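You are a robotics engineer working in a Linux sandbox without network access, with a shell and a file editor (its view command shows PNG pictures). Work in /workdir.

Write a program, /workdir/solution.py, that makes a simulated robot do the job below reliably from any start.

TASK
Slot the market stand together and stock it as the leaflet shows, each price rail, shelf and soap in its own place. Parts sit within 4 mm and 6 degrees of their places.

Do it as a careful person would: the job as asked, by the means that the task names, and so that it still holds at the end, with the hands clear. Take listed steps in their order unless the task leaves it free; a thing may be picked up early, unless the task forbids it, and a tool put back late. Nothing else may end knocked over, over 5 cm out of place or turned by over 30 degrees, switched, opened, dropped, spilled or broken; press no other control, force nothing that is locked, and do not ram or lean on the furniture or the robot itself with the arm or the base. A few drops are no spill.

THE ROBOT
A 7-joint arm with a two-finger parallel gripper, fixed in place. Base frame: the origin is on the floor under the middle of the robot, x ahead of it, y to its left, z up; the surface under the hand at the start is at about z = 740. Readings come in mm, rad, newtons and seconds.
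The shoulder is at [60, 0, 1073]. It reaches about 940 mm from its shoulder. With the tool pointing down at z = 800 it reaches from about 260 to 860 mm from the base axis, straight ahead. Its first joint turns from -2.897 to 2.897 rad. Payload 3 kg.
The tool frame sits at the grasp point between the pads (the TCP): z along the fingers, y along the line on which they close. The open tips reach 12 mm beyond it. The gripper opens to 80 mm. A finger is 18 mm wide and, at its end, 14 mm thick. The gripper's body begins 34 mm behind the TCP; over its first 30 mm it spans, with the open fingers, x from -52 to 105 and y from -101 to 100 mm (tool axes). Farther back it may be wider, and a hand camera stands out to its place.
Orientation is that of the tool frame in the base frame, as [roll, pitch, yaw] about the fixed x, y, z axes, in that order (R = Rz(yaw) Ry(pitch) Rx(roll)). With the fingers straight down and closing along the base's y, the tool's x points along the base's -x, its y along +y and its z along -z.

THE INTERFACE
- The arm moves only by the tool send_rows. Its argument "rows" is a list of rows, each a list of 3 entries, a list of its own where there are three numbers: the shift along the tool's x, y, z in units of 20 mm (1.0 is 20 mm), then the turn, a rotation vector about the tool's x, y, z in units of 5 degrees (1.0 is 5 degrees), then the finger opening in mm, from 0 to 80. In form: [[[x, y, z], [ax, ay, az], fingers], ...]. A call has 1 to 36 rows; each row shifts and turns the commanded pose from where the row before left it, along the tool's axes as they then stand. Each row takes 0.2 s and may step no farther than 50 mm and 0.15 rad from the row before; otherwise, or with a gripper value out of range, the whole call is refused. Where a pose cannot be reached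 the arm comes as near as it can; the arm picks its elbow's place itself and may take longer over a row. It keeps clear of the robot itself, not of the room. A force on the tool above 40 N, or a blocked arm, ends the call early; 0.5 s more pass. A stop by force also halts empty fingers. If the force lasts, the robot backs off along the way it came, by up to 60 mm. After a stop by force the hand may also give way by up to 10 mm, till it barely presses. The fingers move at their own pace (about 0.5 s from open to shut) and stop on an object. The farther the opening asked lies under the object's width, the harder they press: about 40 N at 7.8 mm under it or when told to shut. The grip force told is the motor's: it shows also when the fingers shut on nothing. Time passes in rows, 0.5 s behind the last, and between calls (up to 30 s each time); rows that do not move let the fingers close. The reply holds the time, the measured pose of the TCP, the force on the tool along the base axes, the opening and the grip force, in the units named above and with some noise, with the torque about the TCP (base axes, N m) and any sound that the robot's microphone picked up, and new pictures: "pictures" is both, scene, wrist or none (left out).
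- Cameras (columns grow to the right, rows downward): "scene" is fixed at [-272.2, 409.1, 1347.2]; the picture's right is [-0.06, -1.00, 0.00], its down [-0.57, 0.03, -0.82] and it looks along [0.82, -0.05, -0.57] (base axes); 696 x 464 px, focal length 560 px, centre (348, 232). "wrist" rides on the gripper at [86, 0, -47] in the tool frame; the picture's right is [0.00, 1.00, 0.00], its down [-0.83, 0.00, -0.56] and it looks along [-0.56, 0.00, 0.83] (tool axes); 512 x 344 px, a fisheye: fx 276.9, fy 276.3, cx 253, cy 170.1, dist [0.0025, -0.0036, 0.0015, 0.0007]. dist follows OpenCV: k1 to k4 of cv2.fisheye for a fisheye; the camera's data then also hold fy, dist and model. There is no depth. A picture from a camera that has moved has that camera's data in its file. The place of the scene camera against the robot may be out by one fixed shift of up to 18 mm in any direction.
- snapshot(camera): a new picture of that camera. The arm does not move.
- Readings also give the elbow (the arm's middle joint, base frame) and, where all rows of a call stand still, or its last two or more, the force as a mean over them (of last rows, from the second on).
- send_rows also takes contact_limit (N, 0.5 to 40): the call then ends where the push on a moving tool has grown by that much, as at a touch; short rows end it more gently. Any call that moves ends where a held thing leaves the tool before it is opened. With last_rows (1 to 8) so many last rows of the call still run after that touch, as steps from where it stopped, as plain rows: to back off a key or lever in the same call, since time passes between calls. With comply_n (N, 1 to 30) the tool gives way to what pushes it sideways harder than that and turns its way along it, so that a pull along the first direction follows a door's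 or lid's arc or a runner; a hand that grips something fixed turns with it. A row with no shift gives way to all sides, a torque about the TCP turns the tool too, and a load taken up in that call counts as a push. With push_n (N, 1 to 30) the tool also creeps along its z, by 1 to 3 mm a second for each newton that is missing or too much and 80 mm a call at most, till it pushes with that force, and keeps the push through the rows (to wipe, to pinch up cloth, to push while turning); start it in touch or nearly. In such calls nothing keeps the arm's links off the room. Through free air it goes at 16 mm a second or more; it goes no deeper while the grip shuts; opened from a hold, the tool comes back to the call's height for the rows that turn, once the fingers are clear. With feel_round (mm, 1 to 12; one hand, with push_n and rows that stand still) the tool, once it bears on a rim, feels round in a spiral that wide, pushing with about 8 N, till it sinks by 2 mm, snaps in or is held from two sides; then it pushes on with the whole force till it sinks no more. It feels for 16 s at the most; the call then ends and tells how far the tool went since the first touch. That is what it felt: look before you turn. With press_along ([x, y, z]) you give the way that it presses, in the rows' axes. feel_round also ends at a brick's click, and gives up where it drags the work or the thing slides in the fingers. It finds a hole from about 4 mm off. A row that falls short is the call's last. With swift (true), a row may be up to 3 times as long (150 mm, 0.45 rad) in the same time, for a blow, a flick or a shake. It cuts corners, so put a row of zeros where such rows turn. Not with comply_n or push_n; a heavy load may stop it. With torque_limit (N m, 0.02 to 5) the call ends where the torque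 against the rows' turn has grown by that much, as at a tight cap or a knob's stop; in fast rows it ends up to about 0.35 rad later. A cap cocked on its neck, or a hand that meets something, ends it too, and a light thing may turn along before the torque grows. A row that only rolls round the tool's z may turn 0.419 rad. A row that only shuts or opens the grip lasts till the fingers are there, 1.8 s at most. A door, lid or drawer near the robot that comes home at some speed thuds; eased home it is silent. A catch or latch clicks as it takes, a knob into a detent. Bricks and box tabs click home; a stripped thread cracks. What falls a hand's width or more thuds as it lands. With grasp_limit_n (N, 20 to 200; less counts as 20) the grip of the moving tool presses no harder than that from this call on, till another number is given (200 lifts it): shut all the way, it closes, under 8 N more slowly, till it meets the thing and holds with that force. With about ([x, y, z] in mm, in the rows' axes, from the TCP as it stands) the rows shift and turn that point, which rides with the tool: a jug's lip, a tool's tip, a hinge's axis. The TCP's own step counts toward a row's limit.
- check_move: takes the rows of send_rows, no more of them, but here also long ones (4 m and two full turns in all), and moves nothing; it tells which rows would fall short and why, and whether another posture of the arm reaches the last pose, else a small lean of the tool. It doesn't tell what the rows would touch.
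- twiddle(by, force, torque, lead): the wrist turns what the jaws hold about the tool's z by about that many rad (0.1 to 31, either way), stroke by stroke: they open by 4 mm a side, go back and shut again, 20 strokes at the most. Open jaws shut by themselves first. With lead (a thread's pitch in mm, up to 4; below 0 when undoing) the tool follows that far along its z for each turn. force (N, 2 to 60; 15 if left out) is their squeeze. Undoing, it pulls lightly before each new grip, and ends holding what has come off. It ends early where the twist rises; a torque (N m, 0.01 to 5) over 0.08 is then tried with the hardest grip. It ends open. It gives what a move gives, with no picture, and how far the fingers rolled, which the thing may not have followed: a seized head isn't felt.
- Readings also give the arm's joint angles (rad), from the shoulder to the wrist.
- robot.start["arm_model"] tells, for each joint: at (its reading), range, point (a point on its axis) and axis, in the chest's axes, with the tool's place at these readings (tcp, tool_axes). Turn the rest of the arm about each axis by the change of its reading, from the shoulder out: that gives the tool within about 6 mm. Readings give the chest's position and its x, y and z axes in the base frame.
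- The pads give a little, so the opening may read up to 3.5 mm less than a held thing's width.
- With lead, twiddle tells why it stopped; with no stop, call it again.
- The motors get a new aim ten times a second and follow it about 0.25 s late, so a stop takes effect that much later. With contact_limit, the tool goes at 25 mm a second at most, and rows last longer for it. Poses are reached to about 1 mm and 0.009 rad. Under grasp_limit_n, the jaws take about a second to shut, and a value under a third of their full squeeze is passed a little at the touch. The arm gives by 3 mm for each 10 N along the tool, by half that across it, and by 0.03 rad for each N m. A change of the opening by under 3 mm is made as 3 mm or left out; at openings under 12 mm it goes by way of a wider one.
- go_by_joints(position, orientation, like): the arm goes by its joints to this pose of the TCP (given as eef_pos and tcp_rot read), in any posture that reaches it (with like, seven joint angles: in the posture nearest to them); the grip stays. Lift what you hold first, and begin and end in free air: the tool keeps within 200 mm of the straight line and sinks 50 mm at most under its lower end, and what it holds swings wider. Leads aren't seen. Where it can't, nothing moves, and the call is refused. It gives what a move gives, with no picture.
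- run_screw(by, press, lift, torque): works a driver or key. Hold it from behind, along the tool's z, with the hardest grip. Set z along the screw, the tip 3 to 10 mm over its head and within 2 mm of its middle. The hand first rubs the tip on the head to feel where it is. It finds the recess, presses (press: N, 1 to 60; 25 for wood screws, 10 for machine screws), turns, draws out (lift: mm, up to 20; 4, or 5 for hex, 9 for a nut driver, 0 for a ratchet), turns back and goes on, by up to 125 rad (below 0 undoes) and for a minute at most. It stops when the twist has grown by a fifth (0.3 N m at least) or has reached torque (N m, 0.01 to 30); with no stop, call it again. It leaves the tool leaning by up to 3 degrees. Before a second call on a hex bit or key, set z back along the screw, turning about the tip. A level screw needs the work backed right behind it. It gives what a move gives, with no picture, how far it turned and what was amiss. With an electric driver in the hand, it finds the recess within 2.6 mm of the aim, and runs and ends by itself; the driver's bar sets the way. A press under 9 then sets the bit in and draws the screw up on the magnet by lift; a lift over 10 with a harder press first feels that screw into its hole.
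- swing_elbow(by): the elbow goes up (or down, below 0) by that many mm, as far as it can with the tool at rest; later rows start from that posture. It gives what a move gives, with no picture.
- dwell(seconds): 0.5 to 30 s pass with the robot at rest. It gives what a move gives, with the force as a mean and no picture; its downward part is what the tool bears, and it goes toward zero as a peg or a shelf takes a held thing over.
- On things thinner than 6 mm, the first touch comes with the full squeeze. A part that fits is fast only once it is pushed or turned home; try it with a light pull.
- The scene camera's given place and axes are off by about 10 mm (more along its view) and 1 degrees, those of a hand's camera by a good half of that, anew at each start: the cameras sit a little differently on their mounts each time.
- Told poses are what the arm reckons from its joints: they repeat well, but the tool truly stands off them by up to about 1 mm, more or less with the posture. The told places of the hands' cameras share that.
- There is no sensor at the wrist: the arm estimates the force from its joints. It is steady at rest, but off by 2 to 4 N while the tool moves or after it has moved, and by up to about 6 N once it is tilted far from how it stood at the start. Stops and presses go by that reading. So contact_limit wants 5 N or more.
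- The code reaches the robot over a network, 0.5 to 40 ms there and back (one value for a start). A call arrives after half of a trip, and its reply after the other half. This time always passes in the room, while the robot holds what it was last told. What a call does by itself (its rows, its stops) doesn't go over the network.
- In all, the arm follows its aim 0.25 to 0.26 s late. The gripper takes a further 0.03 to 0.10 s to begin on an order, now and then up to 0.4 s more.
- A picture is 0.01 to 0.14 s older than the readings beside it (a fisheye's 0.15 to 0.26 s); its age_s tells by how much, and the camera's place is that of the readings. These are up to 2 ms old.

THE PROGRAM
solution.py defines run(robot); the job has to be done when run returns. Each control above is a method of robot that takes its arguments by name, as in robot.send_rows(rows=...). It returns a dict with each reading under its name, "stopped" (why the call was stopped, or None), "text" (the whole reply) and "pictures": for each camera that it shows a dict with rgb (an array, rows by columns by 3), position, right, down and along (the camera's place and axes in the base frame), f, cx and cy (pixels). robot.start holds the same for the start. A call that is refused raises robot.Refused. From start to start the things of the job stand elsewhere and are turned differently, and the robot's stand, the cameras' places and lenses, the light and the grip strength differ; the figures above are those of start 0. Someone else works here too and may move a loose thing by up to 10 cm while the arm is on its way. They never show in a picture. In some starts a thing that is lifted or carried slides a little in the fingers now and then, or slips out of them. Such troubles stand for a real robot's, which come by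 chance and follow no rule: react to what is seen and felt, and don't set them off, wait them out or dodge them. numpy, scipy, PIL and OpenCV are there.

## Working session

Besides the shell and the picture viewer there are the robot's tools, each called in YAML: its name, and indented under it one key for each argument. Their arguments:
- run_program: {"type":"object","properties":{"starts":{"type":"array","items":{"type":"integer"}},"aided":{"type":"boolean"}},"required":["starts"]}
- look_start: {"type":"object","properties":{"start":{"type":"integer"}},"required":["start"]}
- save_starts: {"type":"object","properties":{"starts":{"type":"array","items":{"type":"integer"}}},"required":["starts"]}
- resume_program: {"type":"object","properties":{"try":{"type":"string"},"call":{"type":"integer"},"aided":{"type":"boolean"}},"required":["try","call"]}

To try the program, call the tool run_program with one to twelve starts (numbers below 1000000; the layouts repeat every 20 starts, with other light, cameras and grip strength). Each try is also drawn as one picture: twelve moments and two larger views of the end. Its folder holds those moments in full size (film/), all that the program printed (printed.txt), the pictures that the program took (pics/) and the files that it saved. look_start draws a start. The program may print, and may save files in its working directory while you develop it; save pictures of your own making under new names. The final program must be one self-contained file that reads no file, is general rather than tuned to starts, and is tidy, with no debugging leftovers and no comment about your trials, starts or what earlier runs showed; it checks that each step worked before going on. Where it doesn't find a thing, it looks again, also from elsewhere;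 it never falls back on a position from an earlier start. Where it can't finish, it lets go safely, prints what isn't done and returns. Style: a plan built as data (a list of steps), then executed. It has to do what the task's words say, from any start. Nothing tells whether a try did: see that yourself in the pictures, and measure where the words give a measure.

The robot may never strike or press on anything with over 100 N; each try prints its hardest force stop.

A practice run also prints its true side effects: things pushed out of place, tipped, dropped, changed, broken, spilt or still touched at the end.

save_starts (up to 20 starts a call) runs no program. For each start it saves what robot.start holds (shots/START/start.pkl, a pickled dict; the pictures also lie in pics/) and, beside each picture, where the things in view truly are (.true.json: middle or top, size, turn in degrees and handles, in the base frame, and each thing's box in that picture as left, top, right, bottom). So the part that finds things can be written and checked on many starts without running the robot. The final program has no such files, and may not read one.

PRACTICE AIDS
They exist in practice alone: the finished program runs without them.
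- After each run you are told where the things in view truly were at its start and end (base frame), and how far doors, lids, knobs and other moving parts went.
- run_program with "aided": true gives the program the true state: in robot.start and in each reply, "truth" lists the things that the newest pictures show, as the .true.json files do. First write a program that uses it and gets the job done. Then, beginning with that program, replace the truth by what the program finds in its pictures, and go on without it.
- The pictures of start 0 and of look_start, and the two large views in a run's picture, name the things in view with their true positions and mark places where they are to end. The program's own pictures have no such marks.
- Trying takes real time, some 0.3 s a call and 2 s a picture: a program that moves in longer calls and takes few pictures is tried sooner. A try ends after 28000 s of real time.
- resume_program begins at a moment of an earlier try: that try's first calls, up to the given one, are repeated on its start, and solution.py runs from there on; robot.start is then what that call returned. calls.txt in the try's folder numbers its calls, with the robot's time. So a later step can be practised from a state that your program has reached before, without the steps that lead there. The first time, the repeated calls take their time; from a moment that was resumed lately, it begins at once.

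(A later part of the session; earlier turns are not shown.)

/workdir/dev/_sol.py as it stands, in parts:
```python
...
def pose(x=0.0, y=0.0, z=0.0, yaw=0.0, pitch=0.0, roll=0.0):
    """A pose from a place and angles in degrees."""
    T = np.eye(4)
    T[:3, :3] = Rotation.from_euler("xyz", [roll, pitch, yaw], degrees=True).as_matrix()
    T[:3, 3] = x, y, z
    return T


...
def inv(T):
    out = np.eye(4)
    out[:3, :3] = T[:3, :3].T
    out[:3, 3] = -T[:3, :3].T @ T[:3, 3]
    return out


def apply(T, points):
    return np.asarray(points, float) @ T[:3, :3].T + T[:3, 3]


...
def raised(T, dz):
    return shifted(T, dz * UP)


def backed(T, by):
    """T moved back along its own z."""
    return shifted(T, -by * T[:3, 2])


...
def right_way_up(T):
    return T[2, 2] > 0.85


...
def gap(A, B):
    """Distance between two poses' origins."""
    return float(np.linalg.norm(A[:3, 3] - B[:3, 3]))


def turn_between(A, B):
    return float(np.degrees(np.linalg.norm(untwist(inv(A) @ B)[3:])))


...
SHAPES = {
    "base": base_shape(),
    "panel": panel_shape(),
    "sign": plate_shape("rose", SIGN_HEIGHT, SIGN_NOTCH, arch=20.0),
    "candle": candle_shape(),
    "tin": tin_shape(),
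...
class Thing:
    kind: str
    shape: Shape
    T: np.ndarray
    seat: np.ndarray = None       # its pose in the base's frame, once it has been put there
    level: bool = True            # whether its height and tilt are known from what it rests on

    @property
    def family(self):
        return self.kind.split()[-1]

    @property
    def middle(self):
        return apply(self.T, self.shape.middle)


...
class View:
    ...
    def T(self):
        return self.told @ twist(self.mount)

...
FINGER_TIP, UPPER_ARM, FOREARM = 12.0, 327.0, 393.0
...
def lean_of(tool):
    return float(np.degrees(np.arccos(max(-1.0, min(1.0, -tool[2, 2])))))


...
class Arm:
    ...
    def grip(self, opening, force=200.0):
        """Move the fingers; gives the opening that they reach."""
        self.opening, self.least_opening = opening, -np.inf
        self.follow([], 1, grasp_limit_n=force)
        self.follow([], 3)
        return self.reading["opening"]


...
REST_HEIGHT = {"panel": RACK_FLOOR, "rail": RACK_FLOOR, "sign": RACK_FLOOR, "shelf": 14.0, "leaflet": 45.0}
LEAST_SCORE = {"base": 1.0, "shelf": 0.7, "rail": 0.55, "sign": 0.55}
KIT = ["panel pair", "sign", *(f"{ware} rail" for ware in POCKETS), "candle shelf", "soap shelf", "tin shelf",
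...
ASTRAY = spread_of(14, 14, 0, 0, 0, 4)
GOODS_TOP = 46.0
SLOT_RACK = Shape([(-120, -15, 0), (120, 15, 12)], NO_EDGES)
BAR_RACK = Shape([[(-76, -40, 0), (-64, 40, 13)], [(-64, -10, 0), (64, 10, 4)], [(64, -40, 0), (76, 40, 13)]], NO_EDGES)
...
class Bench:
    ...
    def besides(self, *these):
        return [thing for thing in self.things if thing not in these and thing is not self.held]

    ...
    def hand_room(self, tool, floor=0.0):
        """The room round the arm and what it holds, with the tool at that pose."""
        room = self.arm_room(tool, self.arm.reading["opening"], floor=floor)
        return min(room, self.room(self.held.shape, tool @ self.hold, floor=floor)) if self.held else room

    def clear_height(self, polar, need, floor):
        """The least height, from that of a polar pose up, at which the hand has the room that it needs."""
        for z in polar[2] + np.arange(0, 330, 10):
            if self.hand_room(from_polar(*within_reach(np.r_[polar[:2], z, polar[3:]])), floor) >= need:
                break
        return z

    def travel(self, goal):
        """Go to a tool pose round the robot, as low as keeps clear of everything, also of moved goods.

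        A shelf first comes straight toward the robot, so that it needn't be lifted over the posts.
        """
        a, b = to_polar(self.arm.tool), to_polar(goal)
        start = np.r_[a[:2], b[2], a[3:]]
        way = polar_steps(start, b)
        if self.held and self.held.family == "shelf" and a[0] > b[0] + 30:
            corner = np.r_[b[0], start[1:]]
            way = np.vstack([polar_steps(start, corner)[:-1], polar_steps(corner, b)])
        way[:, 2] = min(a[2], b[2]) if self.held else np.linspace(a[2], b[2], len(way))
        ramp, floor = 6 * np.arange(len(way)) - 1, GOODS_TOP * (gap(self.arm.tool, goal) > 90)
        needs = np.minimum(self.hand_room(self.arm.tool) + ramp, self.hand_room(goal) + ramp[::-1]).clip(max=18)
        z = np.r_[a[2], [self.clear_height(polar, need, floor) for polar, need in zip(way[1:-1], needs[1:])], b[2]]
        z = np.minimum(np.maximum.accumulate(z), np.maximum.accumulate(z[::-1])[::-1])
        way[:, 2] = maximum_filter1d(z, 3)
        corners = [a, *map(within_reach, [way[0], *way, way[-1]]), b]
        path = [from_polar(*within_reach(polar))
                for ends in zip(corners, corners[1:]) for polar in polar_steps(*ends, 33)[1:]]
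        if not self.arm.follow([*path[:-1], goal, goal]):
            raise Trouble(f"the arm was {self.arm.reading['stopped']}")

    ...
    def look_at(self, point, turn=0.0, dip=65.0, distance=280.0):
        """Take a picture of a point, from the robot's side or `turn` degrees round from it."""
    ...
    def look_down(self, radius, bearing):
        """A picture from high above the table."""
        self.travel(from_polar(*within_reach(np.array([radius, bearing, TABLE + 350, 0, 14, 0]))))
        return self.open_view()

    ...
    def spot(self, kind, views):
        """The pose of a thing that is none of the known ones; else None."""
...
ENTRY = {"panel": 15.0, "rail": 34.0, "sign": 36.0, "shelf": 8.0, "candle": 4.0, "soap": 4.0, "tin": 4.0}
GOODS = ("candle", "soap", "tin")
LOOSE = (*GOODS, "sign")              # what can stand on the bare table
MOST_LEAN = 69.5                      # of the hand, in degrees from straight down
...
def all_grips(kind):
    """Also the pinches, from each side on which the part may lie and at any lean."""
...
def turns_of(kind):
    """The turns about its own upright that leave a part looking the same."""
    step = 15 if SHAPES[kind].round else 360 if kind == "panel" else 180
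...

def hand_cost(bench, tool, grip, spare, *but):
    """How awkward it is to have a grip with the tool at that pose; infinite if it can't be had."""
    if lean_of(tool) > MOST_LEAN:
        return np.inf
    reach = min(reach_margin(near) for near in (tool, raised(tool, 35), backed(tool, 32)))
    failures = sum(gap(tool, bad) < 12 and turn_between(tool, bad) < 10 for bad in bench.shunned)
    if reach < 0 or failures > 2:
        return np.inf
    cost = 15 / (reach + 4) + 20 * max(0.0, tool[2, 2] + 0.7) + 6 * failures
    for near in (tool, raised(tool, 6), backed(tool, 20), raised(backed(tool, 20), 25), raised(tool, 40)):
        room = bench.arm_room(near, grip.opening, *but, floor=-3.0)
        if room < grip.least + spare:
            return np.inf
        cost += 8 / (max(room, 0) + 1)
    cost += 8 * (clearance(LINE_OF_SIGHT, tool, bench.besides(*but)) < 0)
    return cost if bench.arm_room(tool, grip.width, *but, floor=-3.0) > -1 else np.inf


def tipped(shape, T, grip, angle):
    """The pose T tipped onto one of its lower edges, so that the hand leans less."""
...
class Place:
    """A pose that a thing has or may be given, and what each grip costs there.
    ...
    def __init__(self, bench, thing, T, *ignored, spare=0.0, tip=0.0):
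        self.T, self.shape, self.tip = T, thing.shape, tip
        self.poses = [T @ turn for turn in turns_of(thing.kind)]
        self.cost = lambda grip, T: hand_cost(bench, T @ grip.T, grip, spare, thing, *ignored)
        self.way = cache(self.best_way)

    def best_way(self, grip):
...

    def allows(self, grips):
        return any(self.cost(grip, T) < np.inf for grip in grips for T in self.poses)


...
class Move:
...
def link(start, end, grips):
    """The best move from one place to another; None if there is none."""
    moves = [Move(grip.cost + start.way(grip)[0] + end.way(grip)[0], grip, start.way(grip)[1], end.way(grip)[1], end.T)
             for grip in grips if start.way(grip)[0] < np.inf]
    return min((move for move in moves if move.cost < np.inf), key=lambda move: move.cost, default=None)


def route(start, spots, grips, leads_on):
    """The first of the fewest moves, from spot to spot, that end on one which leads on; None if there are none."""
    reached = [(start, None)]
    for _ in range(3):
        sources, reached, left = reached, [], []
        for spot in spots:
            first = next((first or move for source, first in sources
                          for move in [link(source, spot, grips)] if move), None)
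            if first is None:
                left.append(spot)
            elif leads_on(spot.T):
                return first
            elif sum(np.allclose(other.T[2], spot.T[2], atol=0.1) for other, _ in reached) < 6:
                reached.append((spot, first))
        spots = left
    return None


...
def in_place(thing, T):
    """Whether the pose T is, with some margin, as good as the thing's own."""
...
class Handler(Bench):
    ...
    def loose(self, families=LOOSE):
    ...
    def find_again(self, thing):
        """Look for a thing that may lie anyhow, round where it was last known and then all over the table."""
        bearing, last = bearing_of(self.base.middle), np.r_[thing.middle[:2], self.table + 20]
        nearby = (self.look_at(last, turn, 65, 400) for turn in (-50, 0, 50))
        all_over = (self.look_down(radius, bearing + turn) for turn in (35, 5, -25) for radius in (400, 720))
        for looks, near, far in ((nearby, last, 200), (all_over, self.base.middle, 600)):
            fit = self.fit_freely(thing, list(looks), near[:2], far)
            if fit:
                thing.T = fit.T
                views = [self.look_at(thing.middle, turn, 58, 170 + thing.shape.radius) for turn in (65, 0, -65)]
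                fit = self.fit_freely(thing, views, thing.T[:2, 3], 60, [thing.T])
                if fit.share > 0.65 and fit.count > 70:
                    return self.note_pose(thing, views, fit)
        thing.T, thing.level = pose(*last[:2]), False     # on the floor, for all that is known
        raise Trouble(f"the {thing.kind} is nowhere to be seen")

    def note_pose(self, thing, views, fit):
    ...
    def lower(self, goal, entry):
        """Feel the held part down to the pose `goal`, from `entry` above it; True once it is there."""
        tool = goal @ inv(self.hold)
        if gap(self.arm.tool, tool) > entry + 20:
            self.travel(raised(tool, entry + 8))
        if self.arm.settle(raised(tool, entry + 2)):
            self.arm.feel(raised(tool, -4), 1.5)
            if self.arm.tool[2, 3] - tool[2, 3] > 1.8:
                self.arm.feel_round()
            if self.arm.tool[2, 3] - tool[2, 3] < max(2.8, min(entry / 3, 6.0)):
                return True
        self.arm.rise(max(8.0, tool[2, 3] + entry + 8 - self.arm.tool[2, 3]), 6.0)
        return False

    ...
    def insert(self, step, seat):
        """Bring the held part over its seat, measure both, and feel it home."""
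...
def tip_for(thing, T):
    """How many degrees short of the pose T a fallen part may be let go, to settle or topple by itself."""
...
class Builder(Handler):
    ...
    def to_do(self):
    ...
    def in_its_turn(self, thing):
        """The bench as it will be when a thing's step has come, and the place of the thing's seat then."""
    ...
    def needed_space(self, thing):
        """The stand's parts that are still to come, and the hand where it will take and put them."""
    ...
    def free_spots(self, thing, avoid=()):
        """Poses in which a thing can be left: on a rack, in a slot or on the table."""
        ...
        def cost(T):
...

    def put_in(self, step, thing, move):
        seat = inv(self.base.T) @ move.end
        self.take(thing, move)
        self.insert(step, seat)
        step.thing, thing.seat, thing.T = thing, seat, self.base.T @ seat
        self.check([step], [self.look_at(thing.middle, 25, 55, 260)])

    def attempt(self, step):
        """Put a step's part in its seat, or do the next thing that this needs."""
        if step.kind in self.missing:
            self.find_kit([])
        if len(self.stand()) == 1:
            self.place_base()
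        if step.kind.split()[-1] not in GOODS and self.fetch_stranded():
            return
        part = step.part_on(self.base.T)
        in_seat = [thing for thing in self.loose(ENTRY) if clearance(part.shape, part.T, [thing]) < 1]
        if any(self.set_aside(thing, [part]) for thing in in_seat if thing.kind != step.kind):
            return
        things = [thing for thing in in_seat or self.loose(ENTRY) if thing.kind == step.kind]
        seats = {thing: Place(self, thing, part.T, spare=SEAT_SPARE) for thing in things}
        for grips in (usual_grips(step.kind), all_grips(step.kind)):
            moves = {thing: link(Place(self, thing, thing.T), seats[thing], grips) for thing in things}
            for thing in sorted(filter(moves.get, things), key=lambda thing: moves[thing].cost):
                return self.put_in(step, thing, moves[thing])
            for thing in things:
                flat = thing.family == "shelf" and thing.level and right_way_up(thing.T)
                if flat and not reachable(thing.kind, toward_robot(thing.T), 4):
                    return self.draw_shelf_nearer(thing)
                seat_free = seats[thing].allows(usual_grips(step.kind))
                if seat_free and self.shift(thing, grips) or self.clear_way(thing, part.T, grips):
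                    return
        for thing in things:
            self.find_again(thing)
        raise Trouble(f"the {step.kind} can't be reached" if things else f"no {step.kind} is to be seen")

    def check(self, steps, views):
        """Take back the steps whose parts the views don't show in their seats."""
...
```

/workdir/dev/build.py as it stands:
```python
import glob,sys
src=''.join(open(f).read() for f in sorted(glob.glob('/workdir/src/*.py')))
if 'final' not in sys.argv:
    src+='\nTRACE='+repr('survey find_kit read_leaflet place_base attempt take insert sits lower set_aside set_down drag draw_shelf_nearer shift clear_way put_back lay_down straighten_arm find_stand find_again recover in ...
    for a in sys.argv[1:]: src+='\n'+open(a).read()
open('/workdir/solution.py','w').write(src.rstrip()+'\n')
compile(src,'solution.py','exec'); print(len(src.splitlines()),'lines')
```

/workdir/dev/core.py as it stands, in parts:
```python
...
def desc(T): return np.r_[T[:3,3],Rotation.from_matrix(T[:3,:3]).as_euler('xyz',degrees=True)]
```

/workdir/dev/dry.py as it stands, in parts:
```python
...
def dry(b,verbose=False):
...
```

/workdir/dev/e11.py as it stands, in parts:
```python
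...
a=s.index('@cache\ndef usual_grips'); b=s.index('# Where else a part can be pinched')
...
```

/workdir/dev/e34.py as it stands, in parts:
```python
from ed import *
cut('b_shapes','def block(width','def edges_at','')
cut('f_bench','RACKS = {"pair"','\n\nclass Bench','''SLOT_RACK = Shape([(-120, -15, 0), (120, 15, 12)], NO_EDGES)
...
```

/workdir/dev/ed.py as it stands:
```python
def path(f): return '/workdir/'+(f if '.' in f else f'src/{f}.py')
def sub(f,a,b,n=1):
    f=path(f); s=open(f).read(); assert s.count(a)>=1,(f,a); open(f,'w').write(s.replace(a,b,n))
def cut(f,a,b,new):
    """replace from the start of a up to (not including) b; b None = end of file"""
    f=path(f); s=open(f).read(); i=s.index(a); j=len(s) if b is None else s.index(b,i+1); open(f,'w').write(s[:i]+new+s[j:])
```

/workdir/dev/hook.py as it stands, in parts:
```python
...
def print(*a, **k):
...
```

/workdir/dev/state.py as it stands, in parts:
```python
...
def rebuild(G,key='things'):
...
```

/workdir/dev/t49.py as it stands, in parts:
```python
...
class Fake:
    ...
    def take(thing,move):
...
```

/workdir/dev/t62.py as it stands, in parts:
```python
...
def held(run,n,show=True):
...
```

View /workdir/v/show.png

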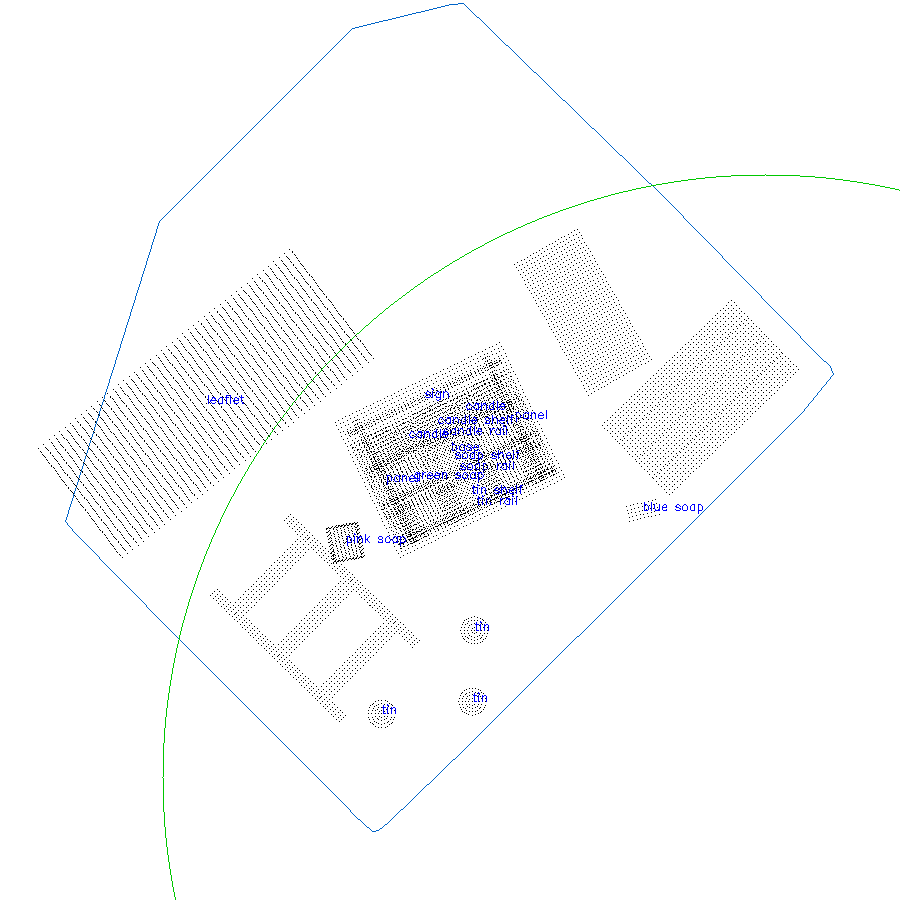

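```bash
cd /workdir/dev; tail -1 /tmp/bash_jobs.1000/0594bc8d8c18/stdout | cut -c1-300; kill -- -$(cat /tmp/bash_jobs.1000/0594bc8d8c18/pid); cat > t82.py <<'E'
from t60 import *
G=Log('026_start109'); b=rebuild(G); b.missing=[]; b.slots=[]
th=next(t for t in b.loose() if t.kind=='pink soap'); th.level=False; t0=time.time()
gs=all_grips(th.kind); start=Place(b,th,th.T); later,seat=b.in_its_turn(th)
spots=[Place(b,th,T,spare=1.5,tip=tip_for(th,T)) for T in b.free_spots(th,b.needed_space(th))]
print(len(spots),time.time()-t0)
ok=[s for s in spots if link(start,s,gs)]
print(len(ok),time.time()-t0,[tuple(desc(s.T).round().astype(int).tolist()) for s in ok][:30])
ups=[s for s in spots if right_way_up(s.T)]
for s in ok[:12]:
    n=sum(s.way(g)[0]<np.inf for g in gs)
    first=next((i for i,u in enumerate(ups[:20]) if link(s,u,gs)),None)
    print(desc(s.T).round(),n,first,round(time.time()-t0),flush=True)
E
timeout 550 python t82.py 2>&1 | cut -c1-1200
```

```text
['ASIDE candle(16,L18,r600)[ 336.  431.  761.   90.   -0. -100.]', 'ASIDE candle(32,L15,r512)[435. 316. 746.   0.  15. 120.]', 'cca27', 'gso40', 'pso40', 'bso40', 'tti20', 'tti20', 'tti20'] 207
<sys>:0: UserWarning: Gimbal lock detected. Setting third angle to zero since it is not possible to uniquely determine all angles.
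180 1.846090316772461
43 5.593954563140869 [(330, 348, 750, 90, 0, 40), (353, 308, 750, 90, 0, -160), (338, 352, 750, 90, 0, -20), (350, 318, 750, 90, 0, -120), (322, 308, 750, 90, 0, 160), (383, 263, 750, 90, 0, -160), (367, 307, 750, 90, 0, 20), (352, 263, 750, 90, 0, 160), (338, 383, 750, 90, 0, -160), (355, 282, 750, 90, 0, 60), (400, 558, 750, 90, 0, 120), (320, 424, 750, 90, 0, -120), (320, 312, 750, 90, 0, -60), (308, 278, 750, 90, 0, -160), (285, 318, 750, 90, 0, 40), (280, 288, 750, 90, 0, 120), (292, 428, 750, 90, 0, 160), (355, 528, 750, 90, 0, 120), (323, 443, 750, 90, 0, -160), (700, 124, 750, 90, 0, 120), (740, 146, 750, 90, 0, -60), (210, 432, 750, 90, 0, -140), (180, 468, 750, 90, 0, 40), (203, 446, 750, 90, 0, -100), (157, 454, 750, 90, 0, 80), (405, 217, 750, 90, 0, 180), (203, 502, 750, 90, 0, -20), (187, 458, 750, 90, 0, 160), (334, 380, 760, 60, 90, 0), (323, 338, 760, 20, 90, 0)]
[330. 348. 750.  90.   0.  40.] 16 None 6
[ 353.  308.  750.   90.    0. -160.] 18 None 7
[338. 352. 750.  90.   0. -20.] 54 4 8
[ 350.  318.  750.   90.    0. -120.] 68 0 10
[322. 308. 750.  90.   0. 160.] 54 None 11
[ 383.  263.  750.   90.    0. -160.] 16 None 12
[367. 307. 750.  90.   0.  20.] 16 None 12
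[352. 263. 750.  90.   0. 160.] 50 None 13
[ 338.  383.  750.   90.    0. -160.] 18 None 14
[355. 282. 750.  90.   0.  60.] 28 None 15
[400. 558. 750.  90.   0. 120.] 2 None 15
[ 320.  424.  750.   90.    0. -120.] 66 0 16
```

```bash
cd /workdir/dev; cat > t80.py <<'E'
from t60 import *
import dry as D
def timed(name):
    f=getattr(Builder,name)
    def g(s,*a,**k):
        t0=time.time(); r=f(s,*a,**k)
        if time.time()-t0>1: print('  ',name,getattr(a[0],'kind',''),len(a[1]) if name=='shift' else '',r,round(time.time()-t0),desc(a[0].T).round() if hasattr(a[0],'T') else '',flush=True)
        return r
    setattr(Builder,name,g)
for n in ('shift','clear_way','attempt'): timed(n)
for run in sys.argv[1:]:
    G=Log(run); b=rebuild(G); b.missing=[]; b.slots=[]
    print(run,[(s.kind) for s in b.to_do()],flush=True)
    for t in b.loose(ENTRY): t.level=bool(abs(t.T[2,:3]).max()>0.999)
    t0=time.time(); print(D.dry(b),round(time.time()-t0),flush=True)
E
timeout 300 python t80.py 026_start109 2>&1 | cut -c1-600
```

```text
026_start109 ['pink soap', 'blue soap', 'tin', 'tin', 'tin']
   shift pink soap 314 True 9 [ 350.  318.  750.   90.    0. -120.]
   attempt pink soap  None 10 
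   shift pink soap 314 True 18 [ 350.  318.  750.   90.    0. -120.]
   attempt pink soap  None 19 
   shift pink soap 314 True 18 [ 350.  318.  750.   90.    0. -120.]
   attempt pink soap  None 18 
   shift pink soap 314 True 18 [ 350.  318.  750.   90.    0. -120.]
   attempt pink soap  None 18 
   shift pink soap 314 True 18 [ 350.  318.  750.   90.    0. -120.]
   attempt pink soap  None 18 
   shift pink soap 314 True 19 [ 350.  318.  750.   90.    0. -120.]
   attempt pink soap  None 19 
   shift pink soap 314 True 19 [ 350.  318.  750.   90.    0. -120.]
   attempt pink soap  None 19 
   shift pink soap 314 True 19 [ 350.  318.  750.   90.    0. -120.]
   attempt pink soap  None 19 
   shift pink soap 314 True 18 [ 350.  318.  750.   90.    0. -120.]
   attempt pink soap  None 18 
   shift pink soap 314 True 18 [ 350.  318.  750.   90.    0. -120.]
   attempt pink soap  None 19 
   shift pink soap 314 True 18 [ 350.  318.  750.   90.    0. -120.]
   attempt pink soap  None 19 
   shift pink soap 314 True 18 [ 350.  318.  750.   90.    0. -120.]
   attempt pink soap  None 19 
   shift pink soap 314 True 18 [ 350.  318.  750.   90.    0. -120.]
   attempt pink soap  None 19 
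   shift pink soap 314 True 18 [ 350.  318.  750.   90.    0. -120.]
   attempt pink soap  None 19 
   shift pink soap 314 True 18 [ 350.  318.  750.   90.    0. -120.]
   attempt pink soap  None 18 
   shift pink soap 314 True 18 [ 350.  318.  750.   90.    0. -120.]
   attempt pink soap  None 19 
```

```bash
cd /workdir/dev; cat > e37.py <<'E'
from ed import *
cut('g_grips','''        self.way = cache(self.best_way)
''','''    def allows(''','''        self.way, self.way_down = cache(self.best_way), cache(self.best_way_down)

    def best_way(self, grip):
        """The least cost, and the one of the thing's like poses that has it."""
        return min(((self.cost(grip, T), T) for T in self.poses), key=lambda way: way[0])

    def best_way_down(self, grip):
        """The same for letting go."""
        leaning = [T for T in self.poses if self.tip and 0 < lean_of(T @ grip.T) - self.tip < MOST_LEAN]
        poses = [tipped(self.shape, T, grip, self.tip) for T in leaning]
        return min([self.way(grip), *((self.cost(grip, T) + self.tip / 4, T) for T in poses)], key=lambda way: way[0])

''')
cut('g_grips','''    moves = [Move(grip.cost + start.way''','''    return min((move for move in moves''','''    ways = [(grip, *start.way(grip), *end.way_down(grip)) for grip in grips if start.way(grip)[0] < np.inf]
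    moves = [Move(grip.cost + taking + leaving, grip, taken, left, end.T) for grip, taking, taken, leaving, left in ways]
''')
sub('g_grips','''sum(np.allclose(other.T[2], spot.T[2], atol=0.1) for other, _ in reached) < 6''','''sum(turn_between(other.T, spot.T) < 15 for other, _ in reached) < 2''')
E
python e37.py; python build.py; timeout 560 python t80.py 026_start109 026_start108 2>&1 | cut -c1-600
```

```text
2385 lines
026_start109 ['pink soap', 'blue soap', 'tin', 'tin', 'tin']
   shift pink soap 314 True 17 [285. 318. 750.  90.   0.  40.]
   attempt pink soap  None 17 
   shift pink soap 314 True 2 [345. 330. 740.   0.   0. 100.]
   attempt pink soap  None 3 
   attempt tin  None 2 
   attempt tin  None 1 
['ASIDE pink soap(25,L41,r627)[ 283.  316.  755.  -90.   15. -140.]', 'FIND', 'ASIDE pink soap(24,L52,r389)[345. 330. 743.  15.   0. 100.]', 'pso40', 'bso40', 'tti20', 'tti20', 'tti20'] 24
026_start108 ['candle', 'green soap', 'pink soap', 'blue soap', 'tin', 'tin', 'tin']
   shift candle 224 True 176 [436. 317. 761.  90.   0.  40.]
   attempt candle  None 179 
   attempt candle  None 4 
   attempt tin  None 1 
['ASIDE candle(13,L33,r600)[436. 317. 761.  90.   0.  40.]', 'cca32candle(18,L45,r492)', 'gso40', 'pso40', 'bso40', 'tti20', 'tti20', 'tti20'] 186
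```

```bash
cd /workdir/dev; cat > e38.py <<'E'
from ed import *
# already in its seat
sub('i_job','''        things = [thing for thing in in_seat or self.loose(ENTRY) if thing.kind == step.kind]
''','''        things = [thing for thing in in_seat or self.loose(ENTRY) if thing.kind == step.kind]
        for thing, turn in itertools.product(things, turns_of(step.kind)):
            if in_place(thing, part.T @ turn):            # it has fallen into its seat
                return self.note_seated(step, thing, step.seat @ turn)
''')
cut('i_job','''    def put_in(''','''    def attempt(''','''    def note_seated(self, step, thing, seat):
        step.thing, thing.seat, thing.T = thing, seat, self.base.T @ seat

    def put_in(self, step, thing, move):
        seat = inv(self.base.T) @ move.end
        self.take(thing, move)
        self.insert(step, seat)
        self.note_seated(step, thing, seat)
        self.check([step], [self.look_at(thing.middle, 25, 55, 260)])

''')
# guarded descent
sub('h_hand','''        if gap(self.arm.tool, tool) > entry + 20:
            self.travel(raised(tool, entry + 8))
''','')
sub('g_grips','''    for near in (tool, raised(tool, 6), backed(tool, 20), raised(backed(tool, 20), 25), raised(tool, 40)):
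''','''    for near in (*(raised(tool, by) for by in (0, 6, 20, 40)), backed(tool, 20), raised(backed(tool, 20), 25)):
''')
sub('g_grips','cost += 8 / (max(room, 0) + 1)','cost += 7 / (max(room, 0) + 1)')
# travel heights
sub('f_bench','''        ramp, floor = 6 * np.arange(len(way)) - 1, GOODS_TOP * (gap(self.arm.tool, goal) > 90)
        needs = np.minimum(self.hand_room(self.arm.tool) + ramp, self.hand_room(goal) + ramp[::-1]).clip(max=18)
''','''        ramp, floor = 6 * np.arange(len(way)) - 1, self.goods_top() * (gap(self.arm.tool, goal) > 90)
        needs = np.minimum(self.hand_room(self.arm.tool) + ramp, self.hand_room(goal) + ramp[::-1])
        needs = needs.clip(max=np.clip(self.grip_depth(), 18, 28))
''')
sub('f_bench','''    def clear_height(''','''    def goods_top(self):
        """The height of the tallest of the goods that are still on the table."""
        kinds = [*self.missing, *(thing.kind for thing in self.besides() if thing.seat is None)]
        return max((SHAPES[kind].high[2] for kind in kinds if kind.split()[-1] in GOODS), default=0.0)

    def grip_depth(self):
        """How far the held part can slide before it leaves the fingers."""
        return FINGER_TIP - apply(self.hold, self.held.shape.skin)[:, 2].min() if self.held else 0.0

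    def clear_height(''')
sub('f_bench','GOODS_TOP = 46.0\n','')
sub('g_grips','GOODS = ("candle", "soap", "tin")\n','')
sub('f_bench','LEAST_SCORE =','GOODS = ("candle", "soap", "tin")\nLEAST_SCORE =')
# other views when a search is repeated
sub('b_shapes','''    level: bool = True            # whether its height and tilt are known from what it rests on
''','''    level: bool = True            # whether its height and tilt are known from what it rests on
    missed: int = 0               # how often it has been looked for in vain
''')
cut('h_hand','''        nearby = (self.look_at(last''','''        for looks, near, far''','''        aside, lower = ((0, 0), (20, 12), (-20, 12), (0, -10))[thing.missed % 4]
        nearby = (self.look_at(last, turn + aside, 65 - lower, 400) for turn in (-50, 0, 50))
        all_over = (self.look_down(radius, bearing + turn + aside / 3) for turn in (35, 5, -25) for radius in (400, 720))
''')
sub('h_hand','''                views = [self.look_at(thing.middle, turn, 58, 170 + thing.shape.radius) for turn in (65, 0, -65)]
''','''                views = [self.look_at(thing.middle, turn - aside, 58 - lower, 170 + thing.shape.radius)
                         for turn in (65, 0, -65)]
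''')
sub('h_hand','''        thing.T, thing.level = pose(*last[:2]), False     # on the floor, for all that is known
''','''        thing.T, thing.level = pose(*last[:2]), False     # on the floor, for all that is known
        thing.missed += 1
''')
E
python e38.py; python build.py; grep -n "GOODS_TOP" ../src/*.py *.py | head; awk 'length>120{print FILENAME": "FNR}' ../src/*.py; cat t49.py; ls ../runs | tail -50 | tr '\n' ' '
```

```text
2402 lines
_sol.py:1203:GOODS_TOP = 46.0
_sol.py:1266:        ramp, floor = 6 * np.arange(len(way)) - 1, GOODS_TOP * (gap(self.arm.tool, goal) > 90)
e16.py:23:        ramp, floor = 6 * np.arange(len(way)) - 1, GOODS_TOP * (gap(self.arm.tool, goal) > 90)
e38.py:29:sub('f_bench','''        ramp, floor = 6 * np.arange(len(way)) - 1, GOODS_TOP * (gap(self.arm.tool, goal) > 90)
e38.py:45:sub('f_bench','GOODS_TOP = 46.0\n','')
final_022.py:1204:GOODS_TOP = 46.0
final_022.py:1258:        ramp, floor = 6 * np.arange(len(way)) - 1, GOODS_TOP * (gap(self.arm.tool, goal) > 90)
../src/g_grips.py: 184
../src/h_hand.py: 133
"""Offline check of travel(): row sizes, room and height along each carry.  python t49.py RUN..."""
from state import *
import time
class Fake:
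    class Refused(Exception): pass
    def __init__(s,b): s.b=b; s.T=hand_pose((400,300,1090),40); s.stat=[]
    def reading(s):
        return dict(eef_pos=s.T[:3,3].tolist(),tcp_rot=Rotation.from_matrix(s.T[:3,:3]).as_euler('xyz').tolist(),opening=s.b.arm.opening,stopped=None)
    def send_rows(s,rows,**k):
        for r in rows:
            d=np.r_[np.array(r[0])*20,np.radians(np.array(r[1])*5)]
            if np.linalg.norm(d[:3])>50 or np.linalg.norm(d[3:])>.15: print('TOO LONG',d.round(2))
            T=s.T@twist(d)
            for u in (.5,1):
                M=s.T@twist(u*d); s.stat.append((s.b.hand_room(M),M[2,3],reach_margin(M),s.b.on_table(M[:2,3],0)))
            s.T=T
        return s.reading()
def go(b,f,goal,tag):
    f.stat=[]; t0=time.time(); r0=b.hand_room(f.T); b.travel(goal); st=np.array(f.stat)
    return f"{tag}:n{len(st)//2} room{r0:.0f}/{st[:,0].min():.0f}/{st[-1,0]:.0f} z{st[:,1].max()-740:.0f} rm{st[:,2].min():.0f}{'' if st[:,3].all() else ' OFF'} {time.time()-t0:.1f}s"
for run in sys.argv[1:]:
    G=Log(run); b=rebuild(G,'survey'); b.missing=[]; f=Fake(b); b.arm.robot=f; b.arm.reading=f.reading(); log=[]
    def take(thing,move):
        grip=move.grip; thing.T=move.start
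        hovers=[nearest_reached(raised(backed(thing.T@grip.T,back),up)) for back,up in ((85,0),(32,50),(32,25))]
        a=go(b,f,max(hovers,key=lambda tool:min(b.hand_room(tool),6)),'to')
        if thing.level and b.in_slot(thing.shape,thing.T): b.slots.append(upright(thing.T,b.table+RACK_FLOOR)@pose(yaw=90*(thing.kind=='panel')))
        f.T=nearest_reached(raised(thing.T@grip.T,30)); b.arm.opening=grip.width; b.arm.reading=f.reading(); b.held,b.hold,b.grasp=thing,inv(grip.T),grip; b._a=a
    def put(T,h):
        th=b.held; c=go(b,f,nearest_reached(raised(T@inv(b.hold),h)),'carry'); print(f'  {th.kind:13}',b._a,'|',c)
        f.T=nearest_reached(raised(backed(T@inv(b.hold),20),25)); b.held=None; b.arm.opening=80; b.arm.reading=f.reading(); th.T=T
    b.take=take; b.set_down=lambda spot:put(spot,49); b.insert=lambda step,seat:put(b.base.T@seat,ENTRY[b.held.family]+50)
    b.check=lambda *a:None; b.look_at=lambda *a:None
    b.measure=lambda *a:True; b.measure_stand=lambda *a:True; b.find_kit=lambda *a:None; b.drag=lambda *a:None; b.find_again=lambda *a:None
    print(run)
    for i in range(40):
        if not b.to_do(): break
        b.attempt(b.to_do()[0])
022_start59 022_start63 022_start64 022_start68 022_start71 022_start72 022_start73 022_start74 022_start75 022_start76 023_start77 023_start79 023_start80 023_start81 023_start82 023_start83 023_start84 023_start85 023_start86 023_start87 024_start77 024_start81 024_start83 024_start88 024_start89 024_start90 024_start91 024_start92 024_start93 024_start98 025_start100 025_start101 025_start102 025_start103 025_start104 025_start94 025_start95 025_start96 025_start97 025_start99 026_start105 026_start106 026_start107 026_start108 026_start109 026_start110 026_start111 026_start112 026_start113 026_start114 
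```

```bash
cd /workdir/dev; python - <<'E'
from ed import *
sub('g_grips','''    ways = [(grip, *start.way(grip), *end.way_down(grip)) for grip in grips if start.way(grip)[0] < np.inf]
    moves = [Move(grip.cost + taking + leaving, grip, taken, left, end.T) for grip, taking, taken, leaving, left in ways]
''','''    ways = [(grip, start.way(grip), end.way_down(grip)) for grip in grips if start.way(grip)[0] < np.inf]
    moves = [Move(grip.cost + up[0] + down[0], grip, up[1], down[1], end.T) for grip, up, down in ways]
''')
sub('h_hand','''        all_over = (self.look_down(radius, bearing + turn + aside / 3) for turn in (35, 5, -25) for radius in (400, 720))
''','''        all_over = (self.look_down(radius, bearing + turn + aside / 3)
                    for turn in (35, 5, -25) for radius in (400, 720))
''')
E
python build.py; python -c "import show"; (python dry.py 025_start100 025_start101 025_start102 025_start103 025_start104 025_start95 025_start96 025_start97 025_start99 024_start98 > /tmp/dryA.txt 2>&1 &) ; sleep 3; python dry.py 026_start1{05,06,07,08,09,10,11,12,13,14} 2>&1 | cut -c1-420; sleep 20; cut -c1-420 /tmp/dryA.txt
```

```text
2403 lines
026_start105 16s left 0 ppa128 | ppa128 | ASIDE sign(4,L0,r617)[795. 150. 740.   0.   0.  80.] | tra24 | sra24 | cra24 | tsh17 | ssh17 | csh14 | ssi57 | cca27 | cca27 | gso40 | pso40 | bso40 | tti20 | tti20 | tti20
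026_start106 13s left 0 ppa128 | ppa128 | ASIDE sign(4,L0,r591)[772. 194. 761.   0.   0.  24.] | tra24 | sra24 | cra24 | tsh17 | ssh17 | csh14 | ssi57 | cca27 | cca27 | gso40 | pso40 | bso40 | tti20 | tti20 | tti20
026_start107 12s left 0 DRAG base 57 | ppa128 | ppa128 | ASIDE sign(6,L20,r665)[870. 360. 740.   0.   0.  40.] | tra24 | sra24 | cra24 | tsh17 | DRAG soap shelf 76 | ssh17 | csh14 | ssi58 | cca27 | cca27 | gso30 | pso40 | bso40 | tti20 | tti20 | tti20
026_start108 13s left 0 ppa128 | ppa128 | ASIDE sign(4,L0,r607)[ 753.  391.  761.    0.    0. -136.] | tra24 | sra24 | cra24 | tsh17 | ssh17 | csh14 | ssi57 | cca27 | cca27 | gso40 | pso40 | bso40 | tti20 | tti20 | tti20
026_start109 13s left 0 ppa128 | ppa128 | ASIDE sign(3,L0,r555)[729. 270. 760.   0.   0.  30.] | tra24 | sra24 | cra24 | tsh17 | ssh17 | csh14 | ssi57 | cca27 | cca27 | gso30 | pso40 | bso40 | tti20 | tti20 | tti20
026_start110 12s left 0 DRAG base 12 | ppa128 | ppa128 | ASIDE sign(4,L0,r654)[ 834. -249.  760.    0.    0.   21.] | tra24 | sra24 | cra24 | tsh17 | DRAG soap shelf 71 | ssh17 | csh14 | ssi57 | cca27 | cca27 | gso30 | pso40 | bso40 | tti20 | tti20 | tti20
/workdir/dev/_sol.py:2086: UserWarning: Gimbal lock detected. Setting third angle to zero since it is not possible to uniquely determine all angles.
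  self.set_down(move.end)
026_start111 13s left 0 ppa128 | ppa128 | ASIDE sign(18,L35,r617)[798. 444. 856. 152.  90.   0.] | FIND | tra24 | sra24 | cra24 | tsh17 | DRAG soap shelf 56 | ssh17 | csh14 | ssi72 | cca27 | cca27 | gso30 | pso40 | bso40 | tti20 | tti20 | tti20
026_start112 13s left 0 ppa128 | ppa128 | ASIDE sign(3,L0,r567)[730. 236. 760.   0.   0.  47.] | tra24 | sra24 | cra24 | tsh17 | ssh17 | csh14 | ssi57 | cca27 | cca27 | gso30 | pso40 | bso40 | tti20 | tti20 | tti20
026_start113 13s left 0 ppa128 | ppa128 | ASIDE sign(6,L20,r695)[804. 429. 760.   0.   0.  64.] | tra24 | sra24 | cra24 | tsh17 | ssh17 | csh14 | ssi58 | cca27 | cca27 | gso30 | pso40 | bso40 | tti20 | tti20 | tti20
026_start114 15s left 0 ppa128 | ppa128 | ASIDE sign(4,L0,r596)[ 693.  302.  760.    0.    0. -144.] | tra24 | sra24 | cra24 | tsh17 | DRAG soap shelf 41 | ssh17 | csh14 | ssi57 | cca27 | cca27 | gso40 | pso40 | bso40 | tti20 | tti20 | tti20
025_start100 18s left 0 ASIDE candle(15,L30,r861)[ 495.  300.  740.    0.    0. -105.] | ppa128 | ppa128 | ASIDE sign(5,L0,r675)[843. 273. 760.   0.   0.  29.] | tra24 | sra24 | cra24 | tsh17 | ssh17 | csh14 | ssi57 | cca27 | cca37 | gso40 | pso40 | bso40 | tti20 | tti20 | tti20
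025_start101 17s left 0 ppa128 | ASIDE candle(31,L52,r861)[825. 165. 740.   0.   0.  90.] | ppa128 | ASIDE sign(4,L0,r613)[766. 314. 760.   0.   0.  51.] | tra24 | sra24 | cra24 | tsh17 | ssh17 | csh14 | ssi57 | cca27 | cca27 | gso30 | pso40 | bso40 | tti20 | tti20 | tti20
025_start102 14s left 0 ppa128 | ppa128 | ASIDE sign(6,L20,r574)[623. 352. 760.   0.   0.  40.] | tra24 | sra24 | cra24 | tsh17 | ssh17 | csh14 | ssi58 | cca27 | cca27 | gso30 | pso40 | bso40 | tti20 | tti20 | tti20
025_start103 14s left 0 ppa128 | ppa128 | ASIDE sign(6,L20,r628)[825. 315. 740.   0.   0.  80.] | tra24 | sra24 | cra24 | tsh17 | ssh17 | csh14 | ssi58 | cca27 | cca27 | gso30 | pso40 | bso40 | tti20 | tti20 | tti20
025_start104 21s left 0 ASIDE blue soap(11,L15,r721)[735. 150. 740.   0.   0.  60.] | ppa128 | ppa128 | ASIDE sign(4,L0,r571)[ 715.  344.  760.    0.    0. -124.] | tra24 | sra24 | cra24 | tsh17 | ssh17 | csh14 | ssi57 | cca27 | cca27 | gso30 | pso40 | bso40 | tti20 | tti20 | tti20
025_start95 14s left 0 DRAG base 42 | ppa128 | ppa128 | ASIDE sign(4,L0,r642)[ 779.  299.  760.    0.    0. -162.] | tra24 | sra24 | cra24 | tsh17 | ssh17 | csh14 | ssi57 | cca27 | cca27 | gso40 | pso40 | bso40 | tti20 | tti20 | tti20
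025_start96 14s left 0 ppa128 | ppa88 | ASIDE sign(5,L0,r790)[495. 285. 740.   0.   0. 100.] | tra24 | sra24 | cra24 | tsh17 | ssh17 | csh14 | ssi57 | cca27 | cca27 | gso40 | pso40 | bso40 | tti20 | tti20 | tti20
025_start97 14s left 0 ppa128 | ppa128 | ASIDE sign(3,L0,r555)[686. 412. 761.   0.   0.  49.] | tra24 | sra24 | cra24 | tsh17 | DRAG soap shelf 71 | ssh17 | csh14 | ssi57 | cca27 | cca37 | gso30 | pso40 | bso40 | tti20 | tti20 | tti20
025_start99 14s left 0 DRAG base 17 | ppa128 | ppa128 | ASIDE sign(6,L20,r679)[ 779.  458.  760.    0.    0. -128.] | tra24 | sra24 | cra24 | tsh17 | DRAG soap shelf 81 | ssh17 | csh14 | ssi58 | cca27 | cca27 | gso30 | pso40 | bso40 | tti20 | tti20 | tti20
024_start98 17s left 0 ASIDE pink soap(4,L15,r552)[ 600.  -15.  740.    0.    0. -120.] | DRAG base 32 | ppa128 | ppa128 | ASIDE sign(5,L0,r728)[ 787. -406.  760.    0.    0.  -28.] | tra24 | sra24 | cra24 | tsh17 | DRAG soap shelf 36 | ssh17 | csh14 | ssi57 | cca27 | cca27 | gso30 | pso40 | bso40 | tti20 | tti20 | tti20
```

```bash
cd /workdir/runs; for r in 022_start71 024_start91 026_start111; do echo $r; grep -E "set_down|take sign|PRINT" $r/trace.txt | cut -c1-170 | head -8; done; cd ../dev; python t49.py 026_start105 026_start107 2>&1 | cut -c1-150
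```

```text
022_start71
[95 186s] PRINT panel: it has slipped out of the fingers
[159 292s]     take sign 17.6 grip[-50.   0.  72.   0. -35.   0.] [630.4 234.4 744.8   0.    0.1 124.4]->[796.6 444.9 856.7 151.4  90.    0. ]
[176 318s]     set_down [796.6 444.9 856.7 151.4  90.    0. ]
[472 780s]  take sign 17.2 grip[-50.   0.  72.   0. -35.   0.] [ 797.1  450.   857.5 -119.6   89.9   88.9]->[457.5 591.7 900.7   0.    0.   31. ]
[742 1182s] PRINT tin: it has slipped out of the fingers
[915 1456s] PRINT The stand is built and stocked.
024_start91
[107 182s]     take sign 17.6 grip[-50.   0.  72.   0. -35.   0.] [630.3 233.3 744.5   0.    0.  124.3]->[797.3 443.8 856.2 151.7  90.    0. ]
[124 207s]     set_down [797.3 443.8 856.2 151.7  90.    0. ]
[418 639s]  take sign 17.4 grip[-50.   0.  72.   0. -35.   0.] [ 796.9  444.5  856.9   15.1   89.9 -136.2]->[453.6 589.  900.2   0.    0.   33. ]
[795 1187s] PRINT The stand is built and stocked.
026_start111
[107 184s]     take sign 17.6 grip[ 50.   0.  72.   0. -35. 180.] [630.5 234.1 744.6  -0.    0.  -55.5]->[797.3 443.9 856.2  28.4 -90.    0. ]
[124 209s]     set_down [797.3 443.9 856.2  28.4 -90.    0. ]
[377 583s] PRINT candle shelf: it has slipped out of the fingers
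[427 692s] PRINT candle shelf: the candle shelf is nowhere to be seen
[473 808s] PRINT candle shelf: the candle shelf is nowhere to be seen
[519 923s] PRINT candle shelf: the candle shelf is nowhere to be seen
[565 1039s] PRINT candle shelf: the candle shelf is nowhere to be seen
[611 1154s] PRINT candle shelf: the candle shelf is nowhere to be seen
026_start105
  panel         to:n18 room30/30/30 z350 rm86 0.0s | carry:n27 room14/29/30 z353 rm68 0.2s
  panel         to:n17 room30/22/30 z222 rm61 0.0s | carry:n11 room14/24/30 z203 rm71 0.1s
  sign          to:n20 room30/24/30 z176 rm64 0.0s | carry:n14 room22/28/30 z131 rm65 0.1s
  tin rail      to:n13 room30/27/30 z116 rm65 0.0s | carry:n18 room15/22/30 z131 rm75 0.1s
  soap rail     to:n17 room27/20/30 z136 rm76 0.1s | carry:n19 room22/26/30 z188 rm76 0.2s
  candle rail   to:n21 room24/19/30 z180 rm73 0.1s | carry:n23 room21/25/30 z211 rm73 0.2s
  tin shelf     to:n21 room28/23/30 z232 rm101 0.1s | carry:n19 room30/18/18 z133 rm104 0.2s
  soap shelf    to:n20 room11/15/30 z199 rm69 0.1s | carry:n21 room30/18/18 z183 rm67 0.3s
  candle shelf  to:n16 room11/18/30 z189 rm104 0.1s | carry:n19 room23/2/2 z209 rm101 0.3s
  sign          to:n19 room30/19/30 z227 rm65 0.1s | carry:n23 room18/25/30 z304 rm58 0.3s
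  candle        to:n31 room30/25/30 z278 rm33 0.1s | carry:n19 room29/16/16 z223 rm33 0.2s
  candle        to:n16 room23/20/30 z212 rm54 0.0s | carry:n16 room30/16/16 z222 rm45 0.2s
  green soap    to:n23 room18/21/30 z227 rm71 0.1s | carry:n21 room18/20/20 z195 rm63 0.2s
  pink soap     to:n12 room30/23/30 z185 rm95 0.0s | carry:n17 room23/20/20 z210 rm98 0.2s
  blue soap     to:n15 room23/23/30 z186 rm95 0.0s | carry:n20 room30/20/20 z210 rm83 0.2s
  tin           to:n28 room27/20/30 z222 rm105 0.1s | carry:n28 room30/14/14 z151 rm72 0.3s
  tin           to:n26 room24/22/30 z126 rm69 0.1s | carry:n27 room30/14/14 z141 rm69 0.3s
  tin           to:n28 room24/21/30 z138 rm72 0.1s | carry:n30 room30/14/14 z151 rm77 0.4s
026_start107
  panel         to:n18 room30/30/30 z350 rm94 OFF 0.0s | carry:n17 room14/24/30 z203 rm66 0.1s
  panel         to:n18 room30/19/30 z221 rm78 0.0s | carry:n12 room14/24/30 z213 rm57 0.1s
  sign          to:n21 room30/23/30 z176 rm65 0.1s | carry:n22 room22/28/30 z133 rm19 0.2s
  tin rail      to:n22 room30/30/30 z114 rm25 0.1s | carry:n17 room15/22/30 z130 rm77 0.1s
  soap rail     to:n17 room27/22/30 z138 rm79 0.1s | carry:n18 room22/26/30 z188 rm79 0.2s
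  candle rail   to:n19 room24/18/30 z180 rm76 0.1s | carry:n22 room22/26/30 z210 rm74 0.2s
  tin shelf     to:n20 room28/19/30 z229 rm37 0.1s | carry:n20 room30/18/18 z132 rm35 0.2s
  soap shelf    to:n20 room11/16/30 z188 rm24 0.1s | carry:n21 room30/18/18 z182 rm22 0.2s
  candle shelf  to:n16 room11/18/30 z189 rm101 0.1s | carry:n21 room12/2/2 z228 rm58 0.3s
  sign          to:n23 room30/25/30 z235 rm40 0.1s | carry:n25 room30/30/30 z304 rm7 0.4s
  candle        to:n25 room30/26/30 z262 rm7 0.1s | carry:n25 room30/16/16 z298 rm48 0.6s
  candle        to:n13 room23/23/30 z212 rm42 0.0s | carry:n17 room20/16/16 z227 rm44 0.3s
  green soap    to:n16 room18/22/30 z222 rm69 0.1s | carry:n13 room30/20/20 z185 rm63 0.1s
  pink soap     to:n17 room25/24/30 z175 rm99 0.1s | carry:n19 room30/20/20 z200 rm96 0.2s
  blue soap     to:n22 room23/22/30 z186 rm105 0.1s | carry:n24 room25/20/20 z211 rm109 0.4s
  tin           to:n25 room27/19/30 z186 rm109 0.1s | carry:n25 room30/14/14 z141 rm80 0.2s
  tin           to:n26 room24/22/30 z128 rm83 0.1s | carry:n27 room30/14/14 z141 rm85 0.3s
  tin           to:n17 room24/23/30 z126 rm72 0.1s | carry:n21 room26/14/14 z151 rm73 0.2s
```

```bash
cd /workdir/dev; cat > drops.py <<'E'
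DROPS = {15: [('tin shelf', .7), ('tin', .7)], 16: [('soap shelf', .7), ('pink soap', .6)], 17: [('soap shelf', .4), ('tin', .5)],
         18: [('tin shelf', .5), ('candle', .6)], 19: [('soap shelf', .85), ('blue soap', .7)], 0: [('tin shelf', .85), ('tin', .85)],
         1: [('soap rail', .7), ('green soap', .5)], 2: [('sign', .5), ('tin', .6)], 3: [('tin shelf', .4), ('candle rail', .8)], 4: [('soap shelf', .6), ('tin', .3)]}
E
python build.py dev/drops.py dev/inject.py 2>/dev/null || (cd /workdir && python dev/build.py dev/drops.py dev/inject.py); cp -r ../src src_027
```

```text
2429 lines
```

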